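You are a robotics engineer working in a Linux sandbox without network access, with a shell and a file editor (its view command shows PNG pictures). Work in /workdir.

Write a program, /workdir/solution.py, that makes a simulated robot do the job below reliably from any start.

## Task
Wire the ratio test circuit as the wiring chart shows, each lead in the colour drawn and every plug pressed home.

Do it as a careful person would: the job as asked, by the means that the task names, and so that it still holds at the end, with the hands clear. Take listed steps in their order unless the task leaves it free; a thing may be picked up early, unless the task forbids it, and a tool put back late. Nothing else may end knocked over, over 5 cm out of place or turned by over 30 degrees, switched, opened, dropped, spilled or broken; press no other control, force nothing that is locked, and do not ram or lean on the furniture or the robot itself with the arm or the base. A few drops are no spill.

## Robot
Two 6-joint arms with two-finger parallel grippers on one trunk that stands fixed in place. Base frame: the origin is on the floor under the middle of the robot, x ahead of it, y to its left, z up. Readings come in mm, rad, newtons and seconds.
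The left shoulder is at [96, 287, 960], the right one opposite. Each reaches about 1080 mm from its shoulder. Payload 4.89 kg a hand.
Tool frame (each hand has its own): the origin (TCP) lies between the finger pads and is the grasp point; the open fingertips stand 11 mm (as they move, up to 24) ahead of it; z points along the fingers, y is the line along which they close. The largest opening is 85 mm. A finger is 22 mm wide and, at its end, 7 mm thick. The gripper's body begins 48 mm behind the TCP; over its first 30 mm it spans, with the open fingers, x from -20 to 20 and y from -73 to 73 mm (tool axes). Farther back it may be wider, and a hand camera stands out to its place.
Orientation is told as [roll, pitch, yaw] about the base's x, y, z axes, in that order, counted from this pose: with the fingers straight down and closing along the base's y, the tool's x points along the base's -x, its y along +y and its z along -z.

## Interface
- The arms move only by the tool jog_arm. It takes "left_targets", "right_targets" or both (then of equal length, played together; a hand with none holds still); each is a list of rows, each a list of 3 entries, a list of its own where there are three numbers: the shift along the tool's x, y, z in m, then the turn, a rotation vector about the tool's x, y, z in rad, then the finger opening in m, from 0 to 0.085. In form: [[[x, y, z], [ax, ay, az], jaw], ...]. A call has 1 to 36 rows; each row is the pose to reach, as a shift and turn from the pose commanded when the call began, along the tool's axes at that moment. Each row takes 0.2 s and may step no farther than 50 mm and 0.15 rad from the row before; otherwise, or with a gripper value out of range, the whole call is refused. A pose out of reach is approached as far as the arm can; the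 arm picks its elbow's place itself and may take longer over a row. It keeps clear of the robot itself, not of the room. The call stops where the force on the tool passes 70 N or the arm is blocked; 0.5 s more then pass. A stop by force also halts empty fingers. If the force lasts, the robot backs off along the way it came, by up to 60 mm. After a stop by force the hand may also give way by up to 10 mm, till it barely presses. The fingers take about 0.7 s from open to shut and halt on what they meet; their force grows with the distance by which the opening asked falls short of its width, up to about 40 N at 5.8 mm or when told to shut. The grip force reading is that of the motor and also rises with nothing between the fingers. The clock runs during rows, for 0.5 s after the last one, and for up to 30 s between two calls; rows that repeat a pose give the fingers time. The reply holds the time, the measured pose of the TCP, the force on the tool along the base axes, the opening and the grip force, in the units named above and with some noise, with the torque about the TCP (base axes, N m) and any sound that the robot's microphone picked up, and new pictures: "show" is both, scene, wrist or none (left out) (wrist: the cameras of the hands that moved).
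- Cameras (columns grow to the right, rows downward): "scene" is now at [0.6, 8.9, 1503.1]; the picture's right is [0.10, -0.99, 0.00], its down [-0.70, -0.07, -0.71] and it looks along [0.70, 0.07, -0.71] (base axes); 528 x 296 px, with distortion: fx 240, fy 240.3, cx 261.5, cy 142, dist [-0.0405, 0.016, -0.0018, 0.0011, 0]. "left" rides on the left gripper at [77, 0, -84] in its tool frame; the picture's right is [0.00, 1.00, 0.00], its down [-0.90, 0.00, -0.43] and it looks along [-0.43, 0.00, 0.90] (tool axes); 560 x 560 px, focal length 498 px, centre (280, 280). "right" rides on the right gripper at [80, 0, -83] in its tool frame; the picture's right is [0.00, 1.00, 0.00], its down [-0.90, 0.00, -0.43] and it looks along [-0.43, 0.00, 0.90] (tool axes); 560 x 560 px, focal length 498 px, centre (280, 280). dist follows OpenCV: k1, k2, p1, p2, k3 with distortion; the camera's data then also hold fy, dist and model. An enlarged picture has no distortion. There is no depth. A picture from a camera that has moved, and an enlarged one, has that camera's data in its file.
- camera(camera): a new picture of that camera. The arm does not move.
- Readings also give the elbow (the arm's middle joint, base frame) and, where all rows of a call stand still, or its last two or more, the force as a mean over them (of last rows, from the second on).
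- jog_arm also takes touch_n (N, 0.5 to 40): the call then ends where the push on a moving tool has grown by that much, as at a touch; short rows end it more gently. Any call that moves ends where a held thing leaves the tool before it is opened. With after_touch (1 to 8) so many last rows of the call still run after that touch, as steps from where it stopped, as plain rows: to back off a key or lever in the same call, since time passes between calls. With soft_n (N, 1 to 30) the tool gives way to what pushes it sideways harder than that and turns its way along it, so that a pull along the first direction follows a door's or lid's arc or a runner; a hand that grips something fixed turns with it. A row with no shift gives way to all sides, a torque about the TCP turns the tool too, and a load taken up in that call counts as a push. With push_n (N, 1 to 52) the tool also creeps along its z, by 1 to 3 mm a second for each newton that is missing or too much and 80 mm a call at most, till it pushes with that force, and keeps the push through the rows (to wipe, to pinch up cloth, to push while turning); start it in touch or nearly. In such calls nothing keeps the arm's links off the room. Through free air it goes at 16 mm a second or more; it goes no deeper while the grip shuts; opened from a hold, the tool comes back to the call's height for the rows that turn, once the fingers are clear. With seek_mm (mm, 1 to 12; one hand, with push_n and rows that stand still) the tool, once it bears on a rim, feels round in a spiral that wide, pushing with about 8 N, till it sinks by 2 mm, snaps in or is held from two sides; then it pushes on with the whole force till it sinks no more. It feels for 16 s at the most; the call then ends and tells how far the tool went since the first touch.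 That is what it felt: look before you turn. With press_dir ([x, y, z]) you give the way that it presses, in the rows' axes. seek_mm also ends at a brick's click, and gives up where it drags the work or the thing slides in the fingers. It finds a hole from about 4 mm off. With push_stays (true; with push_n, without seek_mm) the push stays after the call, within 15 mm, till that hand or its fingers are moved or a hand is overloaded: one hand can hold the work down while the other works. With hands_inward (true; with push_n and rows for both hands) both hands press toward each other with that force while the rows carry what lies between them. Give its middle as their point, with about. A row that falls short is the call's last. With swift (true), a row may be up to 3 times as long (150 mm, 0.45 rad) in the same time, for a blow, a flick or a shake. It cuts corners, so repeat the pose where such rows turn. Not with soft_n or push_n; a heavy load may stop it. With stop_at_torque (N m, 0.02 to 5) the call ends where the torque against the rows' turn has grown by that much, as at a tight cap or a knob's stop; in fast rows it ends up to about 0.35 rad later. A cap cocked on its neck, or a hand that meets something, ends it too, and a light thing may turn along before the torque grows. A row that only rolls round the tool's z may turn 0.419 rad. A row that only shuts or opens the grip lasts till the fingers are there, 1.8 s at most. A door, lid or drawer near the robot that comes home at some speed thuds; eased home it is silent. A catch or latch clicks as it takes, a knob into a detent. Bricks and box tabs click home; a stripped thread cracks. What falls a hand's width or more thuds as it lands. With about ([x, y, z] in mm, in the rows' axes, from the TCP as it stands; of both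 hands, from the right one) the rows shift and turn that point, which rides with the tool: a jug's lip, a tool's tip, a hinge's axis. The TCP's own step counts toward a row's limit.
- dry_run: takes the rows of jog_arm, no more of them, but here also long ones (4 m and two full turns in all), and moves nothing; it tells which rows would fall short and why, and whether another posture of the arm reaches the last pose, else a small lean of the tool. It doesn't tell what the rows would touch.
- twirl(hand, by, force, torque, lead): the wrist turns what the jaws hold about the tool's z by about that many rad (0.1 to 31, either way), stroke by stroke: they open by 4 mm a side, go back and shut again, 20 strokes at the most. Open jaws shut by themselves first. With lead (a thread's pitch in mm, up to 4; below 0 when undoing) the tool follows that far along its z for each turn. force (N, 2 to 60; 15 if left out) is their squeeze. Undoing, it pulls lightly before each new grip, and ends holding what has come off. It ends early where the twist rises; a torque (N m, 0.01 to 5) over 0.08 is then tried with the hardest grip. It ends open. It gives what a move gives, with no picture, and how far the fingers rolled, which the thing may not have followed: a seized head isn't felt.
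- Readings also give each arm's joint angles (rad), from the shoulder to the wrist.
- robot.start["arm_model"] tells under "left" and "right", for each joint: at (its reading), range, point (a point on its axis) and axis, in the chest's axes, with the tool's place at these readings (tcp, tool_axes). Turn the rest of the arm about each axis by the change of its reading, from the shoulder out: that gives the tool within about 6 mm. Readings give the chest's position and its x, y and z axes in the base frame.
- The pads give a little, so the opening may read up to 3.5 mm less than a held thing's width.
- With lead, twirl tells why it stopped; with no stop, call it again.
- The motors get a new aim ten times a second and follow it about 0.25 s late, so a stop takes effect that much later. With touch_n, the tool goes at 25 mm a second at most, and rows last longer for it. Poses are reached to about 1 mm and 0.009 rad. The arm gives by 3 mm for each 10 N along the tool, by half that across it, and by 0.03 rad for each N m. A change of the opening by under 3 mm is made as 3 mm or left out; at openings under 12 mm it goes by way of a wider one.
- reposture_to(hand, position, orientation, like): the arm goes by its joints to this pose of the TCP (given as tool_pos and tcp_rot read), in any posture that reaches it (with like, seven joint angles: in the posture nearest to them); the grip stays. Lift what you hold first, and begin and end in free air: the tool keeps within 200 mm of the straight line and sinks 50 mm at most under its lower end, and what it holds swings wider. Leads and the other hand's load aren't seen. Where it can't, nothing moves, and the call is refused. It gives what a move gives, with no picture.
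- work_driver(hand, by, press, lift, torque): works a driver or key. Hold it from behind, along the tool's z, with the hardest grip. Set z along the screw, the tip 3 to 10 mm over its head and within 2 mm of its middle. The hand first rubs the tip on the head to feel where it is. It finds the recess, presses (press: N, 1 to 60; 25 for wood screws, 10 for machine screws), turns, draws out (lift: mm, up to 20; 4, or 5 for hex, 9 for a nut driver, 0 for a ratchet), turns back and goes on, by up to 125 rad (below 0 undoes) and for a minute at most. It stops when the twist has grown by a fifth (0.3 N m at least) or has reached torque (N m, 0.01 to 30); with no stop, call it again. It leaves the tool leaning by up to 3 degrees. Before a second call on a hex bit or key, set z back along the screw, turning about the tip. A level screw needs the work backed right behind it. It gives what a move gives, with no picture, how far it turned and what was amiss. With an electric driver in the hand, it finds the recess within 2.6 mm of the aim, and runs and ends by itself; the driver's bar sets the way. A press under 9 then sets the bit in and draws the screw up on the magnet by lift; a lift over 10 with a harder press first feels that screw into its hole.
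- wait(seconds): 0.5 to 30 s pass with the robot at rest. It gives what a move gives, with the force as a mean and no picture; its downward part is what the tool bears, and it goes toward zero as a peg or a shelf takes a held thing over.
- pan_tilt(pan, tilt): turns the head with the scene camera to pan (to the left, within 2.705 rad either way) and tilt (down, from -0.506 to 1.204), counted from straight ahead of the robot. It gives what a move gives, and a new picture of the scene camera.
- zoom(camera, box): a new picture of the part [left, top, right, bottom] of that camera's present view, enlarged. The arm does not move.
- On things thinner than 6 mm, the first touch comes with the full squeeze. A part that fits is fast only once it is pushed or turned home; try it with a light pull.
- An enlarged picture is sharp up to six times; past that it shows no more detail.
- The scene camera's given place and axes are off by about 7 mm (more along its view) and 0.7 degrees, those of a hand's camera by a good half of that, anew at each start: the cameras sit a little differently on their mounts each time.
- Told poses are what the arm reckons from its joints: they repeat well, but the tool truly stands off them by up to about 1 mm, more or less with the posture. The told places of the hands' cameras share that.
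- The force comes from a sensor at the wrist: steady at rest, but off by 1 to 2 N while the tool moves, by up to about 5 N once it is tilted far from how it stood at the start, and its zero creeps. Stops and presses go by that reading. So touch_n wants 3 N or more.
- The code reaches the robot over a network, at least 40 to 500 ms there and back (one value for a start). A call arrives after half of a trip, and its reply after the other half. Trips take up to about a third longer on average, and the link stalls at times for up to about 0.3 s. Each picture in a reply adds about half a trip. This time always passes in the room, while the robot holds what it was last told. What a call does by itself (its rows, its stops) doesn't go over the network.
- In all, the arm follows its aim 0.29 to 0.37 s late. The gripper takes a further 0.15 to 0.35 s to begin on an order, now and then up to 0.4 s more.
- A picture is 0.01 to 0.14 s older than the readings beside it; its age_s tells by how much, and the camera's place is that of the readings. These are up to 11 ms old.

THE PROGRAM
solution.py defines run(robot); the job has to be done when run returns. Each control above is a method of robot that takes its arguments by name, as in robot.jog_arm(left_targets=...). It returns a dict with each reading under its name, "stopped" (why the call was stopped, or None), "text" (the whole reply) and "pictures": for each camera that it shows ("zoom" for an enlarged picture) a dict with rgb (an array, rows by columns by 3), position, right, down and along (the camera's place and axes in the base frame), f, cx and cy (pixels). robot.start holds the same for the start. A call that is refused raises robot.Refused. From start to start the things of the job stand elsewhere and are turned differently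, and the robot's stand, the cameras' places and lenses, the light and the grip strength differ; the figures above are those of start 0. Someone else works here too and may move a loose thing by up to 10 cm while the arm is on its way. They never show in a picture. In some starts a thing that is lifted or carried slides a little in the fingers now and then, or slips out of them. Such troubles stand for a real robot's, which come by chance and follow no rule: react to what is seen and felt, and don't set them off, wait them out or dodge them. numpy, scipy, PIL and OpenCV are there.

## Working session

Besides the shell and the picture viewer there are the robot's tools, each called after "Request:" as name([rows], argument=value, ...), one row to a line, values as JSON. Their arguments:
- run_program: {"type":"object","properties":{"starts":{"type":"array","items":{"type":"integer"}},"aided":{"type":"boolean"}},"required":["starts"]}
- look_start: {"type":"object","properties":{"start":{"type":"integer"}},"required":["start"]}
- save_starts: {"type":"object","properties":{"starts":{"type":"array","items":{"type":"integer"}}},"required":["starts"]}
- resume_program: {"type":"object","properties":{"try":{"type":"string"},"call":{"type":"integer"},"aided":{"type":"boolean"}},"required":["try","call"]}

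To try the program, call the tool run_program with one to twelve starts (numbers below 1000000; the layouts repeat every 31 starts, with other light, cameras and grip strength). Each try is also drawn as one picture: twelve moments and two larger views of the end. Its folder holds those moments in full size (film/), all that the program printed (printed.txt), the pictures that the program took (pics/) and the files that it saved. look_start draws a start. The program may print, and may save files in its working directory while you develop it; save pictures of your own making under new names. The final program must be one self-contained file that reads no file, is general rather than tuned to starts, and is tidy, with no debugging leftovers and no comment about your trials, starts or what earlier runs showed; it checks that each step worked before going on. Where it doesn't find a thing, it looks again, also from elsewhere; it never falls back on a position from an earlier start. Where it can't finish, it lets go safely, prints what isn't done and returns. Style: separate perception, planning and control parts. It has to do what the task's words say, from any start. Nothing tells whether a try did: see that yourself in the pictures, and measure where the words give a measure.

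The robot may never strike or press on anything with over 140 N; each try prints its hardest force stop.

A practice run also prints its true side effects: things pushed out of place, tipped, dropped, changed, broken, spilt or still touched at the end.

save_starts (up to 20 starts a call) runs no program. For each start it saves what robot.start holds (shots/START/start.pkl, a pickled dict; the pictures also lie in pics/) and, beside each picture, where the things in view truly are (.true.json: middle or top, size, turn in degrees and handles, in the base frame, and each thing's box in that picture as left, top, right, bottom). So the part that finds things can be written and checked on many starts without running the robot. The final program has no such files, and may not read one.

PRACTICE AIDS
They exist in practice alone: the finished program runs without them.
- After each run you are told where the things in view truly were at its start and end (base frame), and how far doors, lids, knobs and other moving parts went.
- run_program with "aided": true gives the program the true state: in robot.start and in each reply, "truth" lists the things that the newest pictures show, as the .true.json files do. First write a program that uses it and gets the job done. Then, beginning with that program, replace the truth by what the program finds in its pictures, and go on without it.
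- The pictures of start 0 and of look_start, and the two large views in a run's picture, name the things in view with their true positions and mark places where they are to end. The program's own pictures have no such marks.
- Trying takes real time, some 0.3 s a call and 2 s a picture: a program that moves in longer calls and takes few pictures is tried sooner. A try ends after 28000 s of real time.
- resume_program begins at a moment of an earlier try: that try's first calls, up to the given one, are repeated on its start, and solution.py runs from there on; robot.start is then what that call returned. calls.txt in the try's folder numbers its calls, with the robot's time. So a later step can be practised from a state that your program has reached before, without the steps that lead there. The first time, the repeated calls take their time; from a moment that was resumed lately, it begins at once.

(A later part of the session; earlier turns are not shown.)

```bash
                steps += filter(None, [self.shifting(lead, plug, hand, grasp, cord[arcs < grasp.arc + 50])])
        return steps

    def clearance(self, plug, cord):
        """A function that tells how far places are from everything but this plug and stretch of its cord."""
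        low = np.r_[self.sockets[:, 0].min() - 360, self.sockets[:, 1].min() - 200]
        high = self.sockets[:, :2].max(0) + (0, 200)
        cell = 2.5
        grid = np.dstack([*np.meshgrid(*(np.arange(a, b, cell) for a, b in zip(low, high)), indexing="ij")])
        points = np.dstack([grid, np.full(grid.shape[:2], bench_height(self.instruments) + 4.0)])
        views = self.layout.views
        nearest = np.argmin([np.abs(points[..., 1] - view.view.pos[1]) for view in views], 0)
        full = (np.choose(nearest, [view.at(sum(view.solid.values()), points) for view in views]) > 0.5).astype(np.uint8)

        def draw(line, width, value):
            cells = np.round((line[:, :2] - low) / cell)[:, ::-1].astype(np.int32)
            cv2.polylines(full, [cells], False, value, round(width / cell))

        draw(cord, 10, 0)
        draw(plug.point(np.array([PIN_LENGTH - 6, -TAIL_END])), 22, 0)
        for other in self.layout.plugs:
            if other is not plug:
                draw(other.point(np.array([0, -TAIL_END])), 13 if other.socket is None else 45, 1)
        distances = ndimage.distance_transform_edt(1 - full) * cell
        return lambda places: ndimage.map_coordinates(distances, np.moveaxis((places[..., :2] - low) / cell, -1, 0),
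                                                      order=1, mode="nearest")

    def shifting(self, lead, plug, hand, grasp, cord, least=25.0):
        """The best move with this grasp. A plug follows the hand as one piece with it, or
        trails behind it on a longer stretch of cord."""
        shifts = np.array([far * heading(way * DEG) for far in (*np.arange(least, 120, 15), 130, 150, 175, 200, 230)
                           for way in range(0, 360, 15)])
        twists = np.zeros(len(shifts))
        if grasp.part != "cord":
            shifts, twists = np.tile(shifts, (5, 1)), np.repeat(np.array([0, 40, -40, 80, -80]) * DEG, len(shifts))
        ends = grasp.place + shifts
        if grasp.arc < 45:
            offset = (plug.middle - grasp.place)[None, :2]
            middles, yaws = laid_out(offset, ends, twists)[:, 0], plug.yaw + twists
        else:
            middles, link = np.tile(plug.middle, (len(ends), 1)), 0.95 * grasp.arc + TAIL_END - BODY_LENGTH / 2
            for share in np.linspace(0.05, 1, 20):
                away = (middles - grasp.place - share * shifts) * (1, 1, 0)
                middles -= away * np.maximum(1 - link / np.linalg.norm(away, axis=1), 0)[:, None]
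            turned = np.minimum(np.linalg.norm(middles - plug.middle, axis=1) / 40, 1)
            yaws = plug.yaw + turned * wrap(np.arctan2(away[:, 1], away[:, 0]) - plug.yaw)
        clearance = self.clearance(plug, cord)
        room = clearance(laid_out(patch((-16, 16), (0, 0), 8), middles, yaws)).min(1)
        gaps, travel = self.gap(middles), np.linalg.norm(shifts, axis=1)
        costs = (0.9 * np.maximum(22 - room, 0) + 0.12 * np.maximum(40 - room, 0)
                 + 0.4 * np.maximum(12 - clearance(ends), 0)
                 + 0.5 * np.maximum(45 + 30 * np.abs(np.sin(yaws)) - gaps, 0) + 0.03 * np.maximum(100 - gaps, 0)
                 + 0.025 * travel + 1.5 * np.abs(twists) + 4.0 * (np.abs(wrap(yaws)) > 125 * DEG)
                 + 20.0 * (np.linalg.norm(middles - plug.middle, axis=1) < least - 1))
        inside = ((np.maximum(gaps, self.gap(ends)) < self.depth) & (self.gap(ends) > 50)
                  & (middles[:, 1] < self.sockets[0, 1] + 90) & (middles[:, 1] > self.sockets[-1, 1] - 90))
        twin = lead.twin(plug)
        if twin is not None:
            spare = self.cord_length(lead) - grasp.arc - np.linalg.norm(ends - twin.tail, axis=1)
            costs += 0.05 * np.maximum(60 - spare, 0)
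            if twin.socket is not None:
                inside &= spare > 35
        hands = {h for socket in self.free_sockets(lead) for h in self.hands_for(socket)}
        for k in sorted(np.nonzero(inside)[0], key=lambda k: costs[k])[:150]:
            pose = moved_pose(grasp, shifts[k], twists[k])
            again = seating_pose(middles[k] + 16 * heading(yaws[k]), yaws[k])
            if (reaches(hand, pose) and abs(reachable_yaw(hand, pose) - reachable_yaw(hand, grasp.pose)) < math.pi
                    and any(reaches(h, again) for h in hands)
                    and clear_of(pose.to_base(hand_points(grasp.opening)), self.instruments, self.layout.seated)):
                doubt = 0.0 if grasp.part != "cord" else 2.0 + 0.02 * grasp.arc
                across = max(0.0, -SIDE[hand] * grasp.place[1])
                return Step(lead, plug, hand, grasp, 8.0 + grasp.cost + doubt + 0.01 * across + costs[k],
                            None, shifts[k], twists[k])
        return None


def moved_pose(grasp, shift, twist):
    """The hand's pose after a shift of the place that it holds and a turn about the upright there."""
    pose = grasp.pose
    return Pose(grasp.place + shift + turn(2, twist) @ (pose.pos - grasp.place), pose.yaw + twist, pose.tilt, pose.roll)


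E
cat > src/70_work.py <<'E'
# ======================================================================================
# Control: taking, moving and seating plugs, and the job as a whole
# ======================================================================================

class Setback(Exception):
    """A step did not work; the bench is looked over again."""


class Worker:
    """Carries out the planner's steps with one hand at a time."""
    CARRY = 68.0                    # this high over the bench, fingertips pass over seated plugs
    CLEAR = 175.0                   # this high, the TCP may move anywhere
    STANDOFF = 20.0                 # of the pin from the panel, for the last look
    MOST_PUSH = 50.0
    HAND_BOX = (145, 275, 415, 545)

    def __init__(self, arms, lookout, layout, planner):
        self.arms, self.lookout, self.layout, self.planner = arms, lookout, layout, planner

    def at_height(self, pose, height):
        return pose.shifted(UP * (self.lookout.bench + height - pose.pos[2]))

    def perform(self, step):
        try:
            self.look_again(step)
            self.take(step.hand, step.grasp)
            if step.socket is None:
                self.shift(step)
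            else:
                self.seat(step)
        except Setback as setback:
            print(f"{step.plug.colour} plug: {setback}")
            self.planner.failures.append((step.grasp.part, step.grasp.place))
        self.let_go(step.hand)

    def look_again(self, step):
        """Checks the step's grasp on a close picture, and corrects it."""
        grasp, old = step.grasp, step.plug
        view = self.lookout.close_up(step.hand, grasp.place, grasp.opening)
        if grasp.part == "cord":
            found = view.cord_near(old.colour, grasp.place, grasp.pose.yaw)
            better = found and self.planner.grasps(view, old).for_cord(step.hand, *found, grasp.arc)
        else:
            near = [plug for plug in view.plugs(old.colour, self.layout.seated)
                    if np.linalg.norm(plug.middle - old.middle) < 9]
            if not near:
                raise Setback("it is no longer there")
            old.place, old.yaw = near[0].place, near[0].yaw
            planner = self.planner.grasps(view, old)
            better = (planner.for_shifting if step.socket is None else planner.for_seating)(step.hand)
        if not better:
            raise Setback("there is no room for the fingers")
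        step.grasp = better

    def take(self, hand, grasp):
        arms, pose = self.arms, grasp.pose
        away = np.array([-10.0, 0.0, 0.0]) * (self.planner.gap(pose.pos) < 80)
        stopped = arms.move(hand, self.at_height(pose.shifted(away), self.CLEAR), pose.shifted(away + UP * 50),
                            jaw=grasp.opening, hold=1)
        stopped = stopped or arms.move(hand, pose.shifted(UP * 18), step=12, touch_n=6, hold=1)
        if stopped:
            raise Setback("something is in the hand's way")
        if grasp.part == "cord":
            arms.move(hand, pose.shifted(UP * 5), pose.shifted(UP * -2.5), step=2.5, touch_n=3, loaded=True)
            arms.move(hand, arms.pose(hand).shifted(UP * 0.4), hold=1, loaded=True)
        else:
            arms.move(hand, pose, step=4, touch_n=5, hold=1, loaded=True)
        if arms.pose(hand).pos[2] > pose.pos[2] + 2.5:
            raise Setback("the fingers did not get down beside it")
        width = arms.grip(hand, 0.0)
        least, most = {"body": (11.5, 15.2), "end": (1.5, 15.2), "cord": (1.2, 5.5)}[grasp.part]
        if not least < width < most:
            raise Setback(f"the fingers shut to {width:.1f} mm")
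        self.carry(hand, arms.aim[hand].shifted(UP * 3), arms.aim[hand].shifted(UP * 3 + grasp.slide),
                   *self.way_up(arms.aim[hand].shifted(grasp.slide)))

    def way_up(self, pose):
        """Up to the carrying height, and far enough from the panels to turn."""
        lifted = self.at_height(pose, self.CARRY + finger_length(13.0))
        return [pose.shifted(UP * 18), lifted.shifted((-max(0.0, 70 - self.planner.gap(pose.pos)), 0, 0))]

    def carry(self, hand, *path, **options):
        """Moves what the hand holds, gently enough to notice a cord that catches."""
        stopped = self.arms.move(hand, *path, **{"step": 14.0, "touch_n": 9.0, **options})
        if self.arms.opening(hand) < 1.0:
            raise Setback("it slipped out")
        if stopped:
            raise Setback("it caught on something or slipped")

    def shift(self, step):
        end = moved_pose(step.grasp, step.shift, step.twist)
        self.carry(step.hand, self.at_height(end, self.CARRY + finger_length(13.0)), end.shifted(UP * 18))
        self.arms.move(step.hand, end.shifted(UP * 1.5), step=4, touch_n=4)

    def let_go(self, hand):
        """Sets down whatever the hand still holds, opens it and takes it up out of the way."""
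        arms = self.arms
        if arms.jaw[hand] == 0.0:
            pose = arms.pose(hand)
            low = pose_over(pose.pos, pose.yaw, pose.tilt, pose.roll, 13.0, self.lookout.bench + HIGH_TIPS)
            if arms.opening(hand) > 1.0 and pose.pos[2] > low.pos[2] + 6:
                arms.move(hand, pose.shifted(UP * (low.pos[2] - pose.pos[2])), step=5, touch_n=4)
            arms.grip(hand, arms.opening(hand) + 7.0)
        pose = arms.aim[hand]
        away = np.array([-1.0, 0.0, 0.0]) * (self.planner.gap(pose.pos) < 80)
        if pose.pos[2] < self.lookout.bench + self.CLEAR:
            arms.move(hand, pose.shifted(UP * 20 + 2 * away), self.at_height(pose.shifted(25 * away), self.CLEAR), step=25)

    def seat(self, step):
        arms, hand = self.arms, step.hand
        place, yaw = self.lookout.socket(hand, step.socket)
        hold = Hold((step.plug.place - step.grasp.pose.pos) @ step.grasp.pose.axes * (1, 0, 1), PLUG_TILT)

        def at(depth):
            """The pose that has the pin this deep in the socket."""
            pose = Pose(place, yaw, max(hold.tilt, PLUG_TILT - 3 * DEG))
            tip = hold.place + PIN_LENGTH * Pose(place, 0.0, hold.tilt).axes[0]
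            return pose.placing(tip, place + depth * heading(yaw))

        over = self.CARRY + BODY_HALF - SOCKET_HEIGHT
        self.carry(hand, at(-45).shifted(UP * over), at(-self.STANDOFF).shifted(UP * over), at(-self.STANDOFF), hold=2)
        for attempt in range(4):
            hold, place = self.sight(step, hold, place, yaw, at)
            if self.enter(hand, at, yaw, feel=attempt >= 2):
                break
            arms.move(hand, at(-self.STANDOFF), step=6, hold=2)
        else:
            self.put_back(step, "its pin did not find the socket")
        if not self.press_home(hand, at, yaw):
            arms.move(hand, at(-self.STANDOFF), step=4)
            self.put_back(step, "it did not snap home")
        arms.move(hand, arms.pose(hand), step=4, hold=1)
        arms.grip(hand, 23.0)
        step.plug.place, step.plug.yaw, step.plug.socket = self.planner.sockets[step.socket], yaw, step.socket
        step.lead.wire = next(wire for wire in self.layout.wires if step.socket in wire.sockets)
        print(f"{step.plug.colour} plug: seated in socket {step.socket + 1}")

    def sight(self, step, hold, place, yaw, at):
        """Measures how the plug sits in the fingers and where the socket is, in one picture."""
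        view = self.arms.view(step.hand, self.HAND_BOX)
        pose = self.arms.pose(step.hand)
        seen = fit_hold(view, pose, hold)
        seated = Pose(place, yaw, max(seen.tilt, PLUG_TILT - 3 * DEG)).placing(seen.place, place)
        if seen.clarity < 0.6 or not shows_colour(view, pose, seen, step.plug.colour):
            self.put_back(step, "it can't be made out between the fingers")
        if not (2 * DEG < seen.tilt < 28 * DEG and seen.place[2] < 30.5
                and clear_of(seated.to_base(hand_points(13.0)), self.planner.instruments, [], 0.5)):
            self.put_back(step, "it sits badly in the fingers")
        ring = find_ring(view, place, yaw)
        return seen, place if ring is None else ring

    def enter(self, hand, at, yaw, feel):
        """Brings the pin into the socket's mouth; tells whether it went in."""
        arms = self.arms
        self.carry(hand, at(-3), step=5, hold=2)
        self.rest_force = arms.force(hand)
        if feel:
            arms.move(hand, at(0), step=1.5, loaded=True)
            arms.move(hand, arms.aim[hand], hold=5, push_n=12, seek_mm=4,
                      press_dir=(heading(yaw) @ arms.aim[hand].axes).tolist())
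        else:
            arms.move(hand, at(5), step=2, hold=2, loaded=True)
        return (arms.pose(hand).pos - at(0).pos) @ heading(yaw) > 2.2

    def press_home(self, hand, at, yaw):
        """Pushes on, a few newtons more at a time, until the plug has snapped in."""
        arms, snapped = self.arms, "snap" in self.arms.heard
        start = arms.aim[hand]
        entered = (start.pos - at(0).pos) @ heading(yaw)
        for depth in np.arange(PIN_LENGTH + 2, PIN_LENGTH + 22, 2.0):
            stopped = arms.move(hand, start.shifted((depth - entered) * heading(yaw)), step=2.5, hold=2, loaded=True)
            snapped = snapped or "snap" in arms.heard
            push = (self.rest_force - arms.force(hand)) @ heading(yaw)
            if stopped or push > self.MOST_PUSH or (snapped and push > 14):
                break
        return snapped

    def put_back(self, step, why):
        """Lays the plug that the hand holds before a socket down on a free place, and gives the step up."""
        hand, pose = step.hand, self.arms.aim[step.hand]
        low = pose_over(pose.pos, pose.yaw, pose.tilt, 0.0, 13.0, self.lookout.bench + HIGH_TIPS)
        held = Grasp(low, 20.0, 0.0, "body", np.r_[pose.pos[:2], self.lookout.bench + BODY_HALF])
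        step.plug.place, step.plug.yaw = held.place + 18.0 * heading(pose.yaw), pose.yaw
        spot = self.planner.shifting(step.lead, step.plug, hand, held, step.plug.point(np.array([0.0, -TAIL_END])))
        if spot is not None:
            self.carry(hand, *self.way_up(pose)[1:])
            self.shift(spot)
        raise Setback(why)


def run(robot):
    arms = Arms(robot)
    lookout = Lookout(arms)
    try:
        lookout.find_instruments()
        layout = Layout(lookout.read_chart())
        lookout.calibrate()
    except Trouble as trouble:
        print(f"Nothing is wired: {trouble}.")
        return
    planner = Planner(layout, lookout.instruments)
    worker = Worker(arms, lookout, layout, planner)
    viewpoints = [np.array(v, float) for v in ((0, 0, 0), (-70, 60, 0), (50, -60, -60), (-40, -90, 0), (30, 90, -60))]
    idle = 0
    for _ in range(70):
        layout.update(lookout.survey(viewpoints[idle]))
        if len(layout.seated) == 2 * len(layout.wires):
            break
        step = planner.next_step()
        idle = 0 if step else idle + 1
        if idle == len(viewpoints):
            break
        if step:
            worker.perform(step)
    arms.move_both({hand: [parked(hand)] for hand in HANDS})
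    seated = [plug.socket for plug in layout.seated]
    for wire in layout.wires:
        for socket in wire.sockets:
            if socket not in seated:
                print(f"Not done: socket {socket + 1} from the left lacks its {wire.colour} plug.")
E
cat >> src/25_held.py <<'E'
def shows_colour(view, pose, hold, colour):
    """Whether the plug in the hand has that colour."""
    body = np.column_stack([patch((-BODY_LENGTH - 6, -CHAMFER - 1), (-2.5, 2.5), 1.0)])
    points = np.column_stack([body, np.where(body[:, 0] < -BODY_LENGTH, RELIEF_RADII[1], BODY_HALF - 1)])
    pixels = view.project(pose.to_base(hold.place + points @ Pose(hold.place, 0.0, hold.tilt).axes))
    rgb = sample(balanced(view.rgb, view.rgb), pixels[None])[0]
    tint = chroma(rgb).mean() / (rgb.mean() + 15)
    if abs(tint) < 0.17:
        return colour == "black"
    return colour == min(HUES, key=lambda c: abs(wrap(np.angle(tint) - HUES[c][0])))


E
sed -i 's/body = np.column_stack(\[patch((-BODY_LENGTH - 6, -CHAMFER - 1), (-2.5, 2.5), 1.0)\])/body = patch((-BODY_LENGTH - 6, -CHAMFER - 1), (-2.5, 2.5), 1.0)/' src/25_held.py
cat > dev/t8.py <<'E'
from load import *
import time
W=[Wire(c,k) for c,k in (('red',(0,4)),('blue',(1,5)),('blue',(2,6)),('black',(3,10)),('yellow',(7,11)),('red',(9,13)),('yellow',(12,14)),('green',(8,15)))]
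def desc(st):
    if st is None: return 'None'
    g=st.grasp
    return f'{st.plug.colour}@{st.plug.middle[:2].round()} {st.hand} '+(f'sock {st.socket}' if st.socket is not None else f'shift {st.shift[:2].round()} tw {st.twist/DEG:.0f}')+f' cost {st.cost:.1f} [{g.part} c{g.cost:.1f} x{st.plug.local(g.place)[0]:.0f} arc{g.arc:.0f} o{g.opening:.0f} t{g.pose.tilt/DEG:.0f} r{g.pose.roll/DEG:.0f} y{g.pose.yaw/DEG:.0f} z{g.pose.pos[2]-740:.0f} sl{np.linalg.norm(g.slide):.0f}]'
if __name__=='__main__':
  for s in map(int,sys.argv[1:]):
    mounts,ins,V,P=data7(s); t=time.time()
    L=Layout(W); L.update([BenchView(V[h],ins,345) for h in HANDS]); t1=time.time()
    Pn=Planner(L,ins); st=Pn.next_step()
    print(s,{k:round(v) for k,v in L.lengths.items()},{k:round(v) for k,v in L.certainty.items()},round(Pn.depth),f'{t1-t:.1f} {time.time()-t1:.1f}')
    print('   NEXT',desc(st))
    for lead in L.leads:
        for p in lead.loose:
            se=[x for x in Pn.seatings(lead) if x.plug is p]
            if not se or min(x.grasp.cost for x in se)>3:
                t=time.time(); sh=Pn.shiftings(lead,p) if not se else []
                print('    ',desc(min(se+sh,key=lambda x:x.cost,default=None)),p.colour,round(float(Pn.gap(p.middle))),f'{time.time()-t:.1f}')
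E
cd dev && python3 t8.py 0 1 3 7 8 11
```

```text
0 {'green': 560, 'blue': 360, 'red': 360, 'yellow': 360} {'red': 77, 'yellow': 82, 'green': 90, 'blue': 82, 'black': 90} 246 3.2 0.8
   NEXT red@[814. 342.] left shift [-28. -48.] tw 0 cost 14.5 [cord c1.6 x-69 arc30 o16 t4 r0 y-63 z25 sl0]
     red@[ 683. -141.] right sock 9 cost 11.4 [body c3.4 x-18 arc0 o24 t10 r0 y88 z30 sl0] red 182 0.0
     red@[ 726. -142.] right sock 9 cost 14.8 [body c3.8 x-18 arc0 o24 t10 r0 y87 z30 sl0] red 139 0.0
     blue@[819.  28.] left sock 6 cost 4.5 [body c4.5 x-18 arc0 o22 t10 r12 y-51 z30 sl0] blue 46 0.0
     yellow@[714. 120.] left sock 7 cost 6.5 [body c3.5 x-18 arc0 o24 t10 r0 y106 z30 sl0] yellow 150 0.0
     red@[828. 353.] left shift [-42.  74.] tw 0 cost 22.0 [cord c1.9 x-140 arc100 o16 t4 r0 y-63 z25 sl0] red 37 0.4
     red@[814. 342.] left shift [-28. -48.] tw 0 cost 14.5 [cord c1.6 x-69 arc30 o16 t4 r0 y-63 z25 sl0] red 51 0.4
1 {'green': 565, 'black': 565, 'blue': 355, 'red': 360, 'yellow': 355} {'red': 83, 'yellow': 83, 'green': 90, 'blue': 81, 'black': 90} 252 3.2 0.1
   NEXT blue@[797. -58.] left sock 6 cost 5.0 [body c2.0 x-18 arc0 o20 t10 r0 y-86 z27 sl0]
     blue@[841. -56.] left shift [-163.  163.] tw 0 cost 32.4 [cord c0.7 x-204 arc180 o16 t4 r0 y9 z25 sl0] blue 24 0.6
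     red@[814. 265.] left shift [-43. -74.] tw 0 cost 13.4 [body c3.0 x-16 arc0 o18 t0 r15 y-88 z28 sl0] red 50 0.4
     yellow@[ 834. -169.] right shift [-115. -199.] tw 0 cost 36.2 [cord c2.5 x-204 arc170 o16 t12 r0 y31 z26 sl0] yellow 31 0.5
3 {'green': 565, 'blue': 355, 'red': 360, 'yellow': 365} {'red': 82, 'yellow': 80, 'green': 90, 'blue': 83, 'black': 90} 245 3.2 0.1
   NEXT red@[786. 247.] left sock 0 cost 3.0 [body c0.0 x-18 arc0 o24 t10 r0 y-106 z27 sl0]
     blue@[826.   7.] left shift [-71. -71.] tw 0 cost 15.2 [body c4.4 x-16 arc0 o18 t0 r22 y-74 z29 sl0] blue 40 0.4
     yellow@[ 823. -162.] right shift [-71.  71.] tw 0 cost 14.5 [body c3.8 x-16 arc0 o18 t0 r-19 y84 z29 sl0] yellow 43 0.5
     red@[828. 234.] left shift [-199.  115.] tw 0 cost 32.4 [cord c2.0 x-203 arc190 o16 t12 r0 y7 z27 sl0] red 38 0.4
     green@[649. -33.] right sock 15 cost 6.7 [body c3.7 x-18 arc0 o24 t10 r0 y95 z30 sl0] green 217 0.0
7 {'green': 565, 'black': 565, 'blue': 360, 'red': 360, 'yellow': 360} {'red': 84, 'yellow': 3, 'green': 90, 'blue': 68, 'black': 90} 235 3.2 0.1
   NEXT red@[783. 269.] left sock 0 cost 3.0 [body c0.0 x-18 arc0 o24 t10 r0 y-92 z25 sl0]
     red@[ 699. -217.] right sock 13 cost 6.7 [body c6.7 x-18 arc0 o20 t10 r0 y113 z28 sl0] red 164 0.0
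     red@[ 739. -199.] right sock 13 cost 6.5 [body c3.5 x-18 arc0 o24 t10 r0 y113 z28 sl0] red 124 0.0
     blue@[782.  -3.] left sock 2 cost 9.5 [body c4.6 x-18 arc0 o24 t10 r0 y-82 z28 sl0] blue 84 0.0
     blue@[825.   2.] left shift [-126.  -34.] tw 0 cost 15.7 [body c4.4 x-16 arc0 o18 t0 r22 y-82 z27 sl0] blue 41 0.3
     red@[827. 267.] left shift [-81.  81.] tw 0 cost 15.6 [body c4.4 x-16 arc0 o18 t0 r22 y-92 z27 sl0] red 38 0.5
     yellow@[ 806. -106.] right sock 12 cost 8.0 [body c8.0 x-18 arc0 o27 t10 r0 y50 z28 sl0] yellow 58 0.0
     yellow@[765. -91.] right sock 14 cost 7.6 [body c4.6 x-18 arc0 o24 t10 r0 y69 z28 sl0] yellow 99 0.0
8 {'green': 565, 'black': 565, 'blue': 360, 'red': 360, 'yellow': 355} {'red': 83, 'yellow': 82, 'green': 90, 'blue': 83, 'black': 90} 235 3.2 0.1
   NEXT red@[802. 368.] left sock 0 cost 3.0 [body c0.0 x-18 arc0 o24 t10 r0 y-60 z27 sl0]
     blue@[744. 386.] left sock 1 cost 6.5 [body c3.5 x-18 arc0 o24 t10 r0 y-67 z30 sl0] blue 121 0.0
     blue@[816. 100.] left shift [-28. -48.] tw 0 cost 14.9 [body c3.7 x-9 arc0 o18 t0 r15 y-106 z28 sl0] blue 49 0.3
     red@[840. 389.] left shift [-60.  60.] tw 0 cost 16.3 [cord c1.6 x-109 arc70 o16 t4 r0 y-63 z25 sl0] red 25 0.4
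     yellow@[829. -12.] right shift [-115. -199.] tw 0 cost 36.9 [cord c2.1 x-204 arc180 o16 t12 r0 y1 z26 sl0] yellow 35 0.5
11 {'green': 560, 'black': 565, 'blue': 355, 'red': 360, 'yellow': 360} {'red': 75, 'yellow': 69, 'green': 90, 'blue': 37, 'black': 90} 232 3.3 0.1
   NEXT red@[793. 268.] left sock 0 cost 3.0 [body c0.0 x-18 arc0 o24 t10 r0 y-54 z27 sl0]
     blue@[826. -63.] right shift [-113.   65.] tw 0 cost 17.1 [body c4.4 x-16 arc0 o18 t0 r22 y-96 z28 sl0] blue 38 0.6
     blue@[782. -58.] left sock 6 cost 6.6 [body c3.6 x-18 arc0 o24 t10 r0 y-97 z30 sl0] blue 82 0.0
     yellow@[ 826. -152.] right shift [-173. -100.] tw 0 cost 18.1 [body c5.1 x-9 arc0 o18 t0 r-22 y115 z28 sl0] yellow 39 0.3
     red@[829. 294.] left shift [ -88. -152.] tw 0 cost 17.8 [cord c2.7 x-69 arc30 o16 t12 r0 y-56 z26 sl0] red 36 0.4
     yellow@[794.  32.] left sock 7 cost 8.5 [body c4.5 x-18 arc0 o24 t10 r0 y85 z30 sl0] yellow 70 0.0
```

```bash
cd /workdir && ls -la . src exp dev && wc -l src/*.py && cat build.sh && cat src/00_base.py src/10_camera.py
```

```text
.:
total 104
drwxr-xr-x 11 agent agent  4096 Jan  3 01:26 .
drwxr-xr-x 22 root  root   4096 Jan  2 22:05 ..
drwxr-xr-x  2 agent agent  4096 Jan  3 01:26 __pycache__
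-rwxr-xr-x  1 agent agent   163 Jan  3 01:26 build.sh
drwxr-xr-x  2 agent agent  4096 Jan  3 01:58 dev
drwxr-xr-x  2 agent agent  4096 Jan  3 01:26 exp
-rw-r--r--  1 agent agent   693 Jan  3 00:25 mont.py
drwxr-xr-x  2 agent agent  4096 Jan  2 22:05 pics
drwxr-xr-x 22 agent agent  4096 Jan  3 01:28 runs
drwxr-xr-x 14 agent agent  4096 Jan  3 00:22 shots
-rw-r--r--  1 agent agent 50683 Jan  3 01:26 solution.py
drwxr-xr-x  2 agent agent  4096 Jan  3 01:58 src
drwxr-xr-x  3 agent agent  4096 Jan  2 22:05 start0
drwxr-xr-x  2 agent agent  4096 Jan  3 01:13 tmp

dev:
total 44
drwxr-xr-x  2 agent agent 4096 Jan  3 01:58 .
drwxr-xr-x 11 agent agent 4096 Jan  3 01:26 ..
-rw-r--r--  1 agent agent 3491 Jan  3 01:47 load.py
-rw-r--r--  1 agent agent  432 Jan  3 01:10 t1.py
-rw-r--r--  1 agent agent  652 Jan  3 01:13 t2.py
-rw-r--r--  1 agent agent  718 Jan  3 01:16 t3.py
-rw-r--r--  1 agent agent  691 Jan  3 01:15 t4.py
-rw-r--r--  1 agent agent 1173 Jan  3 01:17 t5.py
-rw-r--r--  1 agent agent 1061 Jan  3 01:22 t6.py
-rw-r--r--  1 agent agent 1244 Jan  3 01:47 t7.py
-rw-r--r--  1 agent agent 1461 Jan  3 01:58 t8.py

exp:
total 44
drwxr-xr-x  2 agent agent 4096 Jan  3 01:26 .
drwxr-xr-x 11 agent agent 4096 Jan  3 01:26 ..
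-rw-r--r--  1 agent agent  670 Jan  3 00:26 e1.py
-rw-r--r--  1 agent agent 1727 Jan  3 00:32 e2.py
-rw-r--r--  1 agent agent 1827 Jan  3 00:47 e3.py
-rw-r--r--  1 agent agent 6493 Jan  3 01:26 e4.py
-rw-r--r--  1 agent agent 2134 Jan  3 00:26 lib.py
-rw-r--r--  1 agent agent 3475 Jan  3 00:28 m1.py
-rw-r--r--  1 agent agent  924 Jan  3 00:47 rec.py
-rw-r--r--  1 agent agent  425 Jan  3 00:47 t1.py

src:
total 112
drwxr-xr-x  2 agent agent  4096 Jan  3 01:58 .
drwxr-xr-x 11 agent agent  4096 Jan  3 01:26 ..
-rw-r--r--  1 agent agent  3243 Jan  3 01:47 00_base.py
-rw-r--r--  1 agent agent  9154 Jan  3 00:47 10_camera.py
-rw-r--r--  1 agent agent  6227 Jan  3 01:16 15_chart.py
-rw-r--r--  1 agent agent 15641 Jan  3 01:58 20_leads.py
-rw-r--r--  1 agent agent  5402 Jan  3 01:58 25_held.py
-rw-r--r--  1 agent agent  1586 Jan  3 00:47 30_reach.py
-rw-r--r--  1 agent agent 10148 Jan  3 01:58 35_grasp.py
-rw-r--r--  1 agent agent 11440 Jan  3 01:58 40_plan.py
-rw-r--r--  1 agent agent  4516 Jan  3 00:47 50_arm.py
-rw-r--r--  1 agent agent  6367 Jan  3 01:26 60_job.py
-rw-r--r--  1 agent agent 11285 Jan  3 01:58 70_work.py
  104 src/00_base.py
  209 src/10_camera.py
  127 src/15_chart.py
  319 src/20_leads.py
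   96 src/25_held.py
   36 src/30_reach.py
  179 src/35_grasp.py
  202 src/40_plan.py
  100 src/50_arm.py
  126 src/60_job.py
  220 src/70_work.py
 1718 total
#!/bin/bash
# build.sh [extra files...]: concatenates the sources into solution.py
cd /workdir; cat src/*.py "$@" > solution.py; python3 -m py_compile solution.py
"""Wire the ratio test circuit as the wiring chart shows.

The file has three parts: perception (pictures -> sockets, chart, plugs, cords),
planning (which plug next, and how to take it) and control (the arms and the job's loop).
Lengths are in mm, angles in rad, forces in N, places in the robot's base frame.
"""
import functools
import itertools
import math
from dataclasses import dataclass, field

import cv2
import numpy as np
from scipy import ndimage
from scipy.optimize import least_squares
from scipy.sparse import csr_matrix
from scipy.sparse.csgraph import dijkstra
from scipy.spatial.transform import Rotation

# ======================================================================================
# Sizes of the parts, and geometry
# ======================================================================================

HANDS = ("left", "right")
SIDE = {"left": 1.0, "right": -1.0}
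UP = np.array([0.0, 0.0, 1.0])
DEG = math.pi / 180

SOCKET_COUNTS = (4, 6, 4, 2)        # per instrument, from left to right as on the chart
SOCKET_PITCH = 40.0
SOCKET_DISC = 18.0                  # diameter of the dark disc round a socket
SOCKET_RING = 3.0                   # radius of the bright ring round its hole
SOCKET_HEIGHT = 40.0                # above the bench

# A plug's place is the middle of its body's front face; its own x axis runs along the pin.
BODY_LENGTH = 32.0
BODY_HALF = 6.5
CHAMFER = 2.5
PIN_LENGTH = 18.0
TAIL_END = 40.0                     # the strain relief ends this far behind the front face
RELIEF_RADII = (3.75, 3.05)         # near its middle and at its end
CORD_RADIUS = 2.0


def unit(v):
    return np.asarray(v, float) / np.linalg.norm(v)


def wrap(angle):
    return (angle + math.pi) % (2 * math.pi) - math.pi


def heading(yaw):
    return np.array([math.cos(yaw), math.sin(yaw), 0.0])


def turn(axis, angle):
    """Rotation matrix about the x (0), y (1) or z (2) axis."""
    c, s = math.cos(angle), math.sin(angle)
    i, j = (axis + 1) % 3, (axis + 2) % 3
    m = np.eye(3)
    m[i, i], m[i, j], m[j, i], m[j, j] = c, -s, s, c
    return m


TOOL_DOWN = np.diag([-1.0, 1.0, -1.0])


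@dataclass
class Pose:
    """A hand's pose: yaw is where its camera faces, tilt leans the fingertips forward,
    roll leans them to the left."""
    pos: np.ndarray
    yaw: float = 0.0
    tilt: float = 0.0
    roll: float = 0.0

    def __post_init__(self):
        self.pos = np.array(self.pos, float)

    @property
    def axes(self):
        return turn(2, self.yaw) @ turn(0, self.roll) @ turn(1, -self.tilt) @ TOOL_DOWN

    @staticmethod
    def from_axes(pos, axes):
        yaw, roll, pitch = Rotation.from_matrix(axes @ TOOL_DOWN).as_euler("ZXY")
        return Pose(pos, yaw, -pitch, roll)

    def shifted(self, shift):
        return Pose(self.pos + shift, self.yaw, self.tilt, self.roll)

    def to_base(self, points):
        return self.pos + np.asarray(points, float) @ self.axes.T

    def placing(self, tool_point, place):
        """The pose with these angles that puts a point of the tool at a place."""
        return Pose(place - self.axes @ tool_point, self.yaw, self.tilt, self.roll)


def box_corners(xs, ys, zs):
    return np.array(list(itertools.product(xs, ys, zs)), float)


# ======================================================================================
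# Perception: cameras and sockets
# ======================================================================================

class View:
    """A picture with its camera; mount corrects the camera's told place (mm) and axes (rad)."""

    def __init__(self, picture, mount=None):
        self.rgb = np.ascontiguousarray(picture["rgb"])
        self.f, self.centre = float(picture["f"]), np.array([picture["cx"], picture["cy"]], float)
        self.told_pos = np.array(picture["position"], float)
        axes = np.column_stack([picture[k] for k in ("right", "down", "along")])
        self.told_axes = Rotation.from_matrix(axes).as_matrix()
        self.set_mount(np.zeros(6) if mount is None else mount)

    def set_mount(self, mount):
        self.pos = self.told_pos + self.told_axes @ mount[:3]
        self.axes = self.told_axes @ Rotation.from_rotvec(mount[3:]).as_matrix()

    def project(self, points):
        q = (np.asarray(points, float) - self.pos) @ self.axes
        return q[..., :2] / np.maximum(q[..., 2:], 1.0) * self.f + self.centre

    def rays(self, pixels):
        q = (np.asarray(pixels, float) - self.centre) / self.f
        return np.concatenate([q, np.ones_like(q[..., :1])], -1) @ self.axes.T

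    def on_plane(self, pixels, point, normal=UP):
        rays = self.rays(pixels)
        return self.pos + rays * (((point - self.pos) @ normal) / (rays @ normal))[..., None]

    def scale(self, point):
        """Pixels per mm at a place."""
        return self.f / ((point - self.pos) @ self.axes[:, 2])

    def shows(self, pixels, margin=0):
        size = np.array(self.rgb.shape[1::-1]) - 1
        return np.all((pixels >= margin) & (pixels <= size - margin), -1)


def sample(image, pixels, outside=0):
    """Values of an image at an array (rows x columns x 2) of sub-pixel places."""
    pixels = np.asarray(pixels, np.float32)
    return cv2.remap(image, pixels[..., 0], pixels[..., 1], cv2.INTER_LINEAR,
                     borderMode=cv2.BORDER_CONSTANT, borderValue=outside)


def brightness(rgb):
    return rgb.astype(np.float32).mean(2)


def disc_outline(grey, ellipse):
    """Refits a dark ellipse to where its edge is half as bright; None if it is no clean disc."""
    (u, v), (a, b), angle = ellipse
    t = np.linspace(0, 2 * math.pi, 48, endpoint=False)
    rim = np.column_stack([a / 2 * np.cos(t), b / 2 * np.sin(t)]) @ turn(2, angle * DEG)[:2, :2].T
    radii = np.linspace(0.6, 1.36, 39)
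    profiles = sample(grey, (u, v) + rim[:, None] * radii[None, :, None])
    dark, light = np.median(profiles[:, :5]), np.median(profiles[:, -5:])
    over = profiles - (dark + light) / 2
    first = np.argmax(over > 0, 1)
    rows = np.nonzero(first > 4)[0]
    if dark > 0.6 * light or len(rows) < 40:
        return None
    before, after = over[rows, first[rows] - 1], over[rows, first[rows]]
    edge = radii[first[rows]] - (radii[1] - radii[0]) * after / (after - before)
    clean = np.abs(edge - np.median(edge)) < 0.05 + 1.0 / a
    if clean.sum() < 40:
        return None
    return cv2.fitEllipse(((u, v) + rim[rows[clean]] * edge[clean, None]).astype(np.float32))


def find_discs(view, smallest=9, largest=70):
    """The sockets' dark discs in a picture, as rows of column, row and long diameter."""
    grey = cv2.GaussianBlur(brightness(view.rgb), (0, 0), 0.6)
    ground = cv2.morphologyEx(grey, cv2.MORPH_CLOSE, np.ones((largest, largest), np.uint8))
    discs = []
    for level in (0.5, 0.62):
        dark = (grey < level * ground).astype(np.uint8)
        for contour in cv2.findContours(dark, cv2.RETR_LIST, cv2.CHAIN_APPROX_NONE)[0]:
            if len(contour) < 2 * smallest:
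                continue
            centre, (a, b), angle = cv2.fitEllipse(contour)
            if not (smallest <= b <= largest and a > 0.35 * b and view.shows(np.array(centre), 0.7 * b)):
                continue
            if abs(cv2.contourArea(contour) / (math.pi * a * b / 4) - 1) > 0.08:
                continue
            if any(math.dist(centre, d[:2]) < d[2] / 2 for d in discs):
                continue
            fitted = disc_outline(grey, (centre, (a + 1, b + 1), angle))
            if fitted is not None:
                discs.append((*fitted[0], fitted[1][1]))
    return np.array(discs).reshape(-1, 3)


def rough_sockets(view):
    """Places of the sockets in one picture: their even spacing in a level row gives the range."""
    discs = find_discs(view)
    rays = view.rays(discs[:, :2])
    pairs = []
    for i, j in itertools.combinations(range(len(discs)), 2):
        if max(rays[i, 2], rays[j, 2]) > -0.2:
            continue
        drop = SOCKET_PITCH / np.linalg.norm(rays[i] / rays[i, 2] - rays[j] / rays[j, 2])
        sizes = discs[[i, j], 2] * drop / -rays[[i, j], 2] / view.f
        if np.all(np.abs(sizes / SOCKET_DISC - 1.04) < 0.2):
            pairs.append((i, j, drop))
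    if len(pairs) < 2:
        return np.zeros((0, 3))
    drops = np.array([p[2] for p in pairs])
    usual = max(drops, key=lambda d: np.sum(np.abs(drops / d - 1) < 0.03))
    pairs = [p for p in pairs if abs(p[2] / usual - 1) < 0.05]
    members = sorted({k for p in pairs for k in p[:2]})
    return view.on_plane(discs[members, :2], view.pos - UP * np.mean([p[2] for p in pairs]))


@dataclass
class Instrument:
    """A box with a level row of sockets on its front; yaw is the way that a plug goes in."""
    centre: np.ndarray
    yaw: float
    count: int

    def sockets(self):
        steps = (self.count - 1) / 2 - np.arange(self.count)
        return self.centre + np.outer(steps * SOCKET_PITCH, heading(self.yaw + math.pi / 2))

    def to_local(self, points):
        return (points - self.centre) @ turn(2, self.yaw)

    def to_base(self, points):
        return self.centre + points @ turn(2, self.yaw).T


def group_sockets(points):
    """The instruments, from left to right, that these socket places make up."""
    merged = []
    for p in sorted(points, key=lambda p: -p[1]):
        if merged and abs(np.mean(merged[-1], 0)[1] - p[1]) < SOCKET_PITCH / 2:
            merged[-1].append(p)
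        else:
            merged.append([p])
    rows = []
    for p in (np.mean(m, 0) for m in merged):
        if rows and abs(rows[-1][-1][1] - p[1]) < 1.4 * SOCKET_PITCH:
            rows[-1].append(p)
        else:
            rows.append([p])
    rows = [np.array(row) for row in rows if len(row) > 1]
    return [Instrument(row.mean(0), math.atan2(*(row[0] - row[-1])[1::-1]) - math.pi / 2, len(row))
            for row in rows]


def all_sockets(instruments):
    return np.vstack([instrument.sockets() for instrument in instruments])


def disc_centres(view, instruments):
    """Where the middles of the discs' outlines fall in a picture, with perspective."""
    t = np.arange(8) * math.pi / 4
    rim = SOCKET_DISC / 2 * np.column_stack([0 * t, np.cos(t), np.sin(t)])
    centres = []
    for instrument in instruments:
        sockets = instrument.sockets()
        mean = view.project(sockets[:, None] + rim @ turn(2, instrument.yaw).T).mean(1)
        centres.append(2 * mean - view.project(sockets))
    return np.vstack(centres)


def calibrate(views, instruments, mount):
    """Adjusts one hand's camera mount and the instruments' places together, so that they explain
    the discs in all views. Gives both, the error in pixels and how often each socket was seen."""
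    found = [find_discs(view) for view in views]
    start = np.concatenate([mount] + [np.r_[i.centre, i.yaw] for i in instruments])
    spread = np.r_[[6.0] * 3, [0.01] * 3, [10.0, 10.0, 10.0, 0.1] * len(instruments)]

    def unpack(x):
        for view in views:
            view.set_mount(x[:6])
        return [Instrument(p[:3], p[3], i.count) for p, i in zip(x[6:].reshape(-1, 4), instruments)]

    def match(x, reach):
        model, matches = unpack(x), []
        for view, discs in zip(views, found):
            gaps = np.linalg.norm(discs[:, None, :2] - disc_centres(view, model), axis=2)
            scales = np.maximum(view.scale(all_sockets(model)), 1e-6)
            nearest = gaps.argmin(1)
            good = ((gaps.min(1) < reach * scales[nearest])
                    & (np.abs(discs[:, 2] / scales[nearest] / SOCKET_DISC - 1.05) < 0.22))
            matches.append((nearest[good], discs[good, :2]))
        return matches

    def errors(x, matches):
        model = unpack(x)
        seen = [(disc_centres(view, model)[ids] - pixels).ravel()
                for view, (ids, pixels) in zip(views, matches)]
        level = np.diff([i.centre[2] for i in model])
        return np.concatenate(seen + [0.3 * level, 0.3 * (x - start) / spread])

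    x = start
    for reach in (16.0, 4.0):
        matches = match(x, reach)
        fit = least_squares(errors, x, args=(matches,), x_scale=spread, loss="soft_l1", f_scale=0.5)
        x = fit.x
    ids = np.concatenate([m[0] for m in matches])
    error = np.sqrt(np.mean(fit.fun[:2 * len(ids)] ** 2)) if len(ids) else math.inf
    return x[:6], unpack(x), error, np.bincount(ids, minlength=sum(i.count for i in instruments))
```

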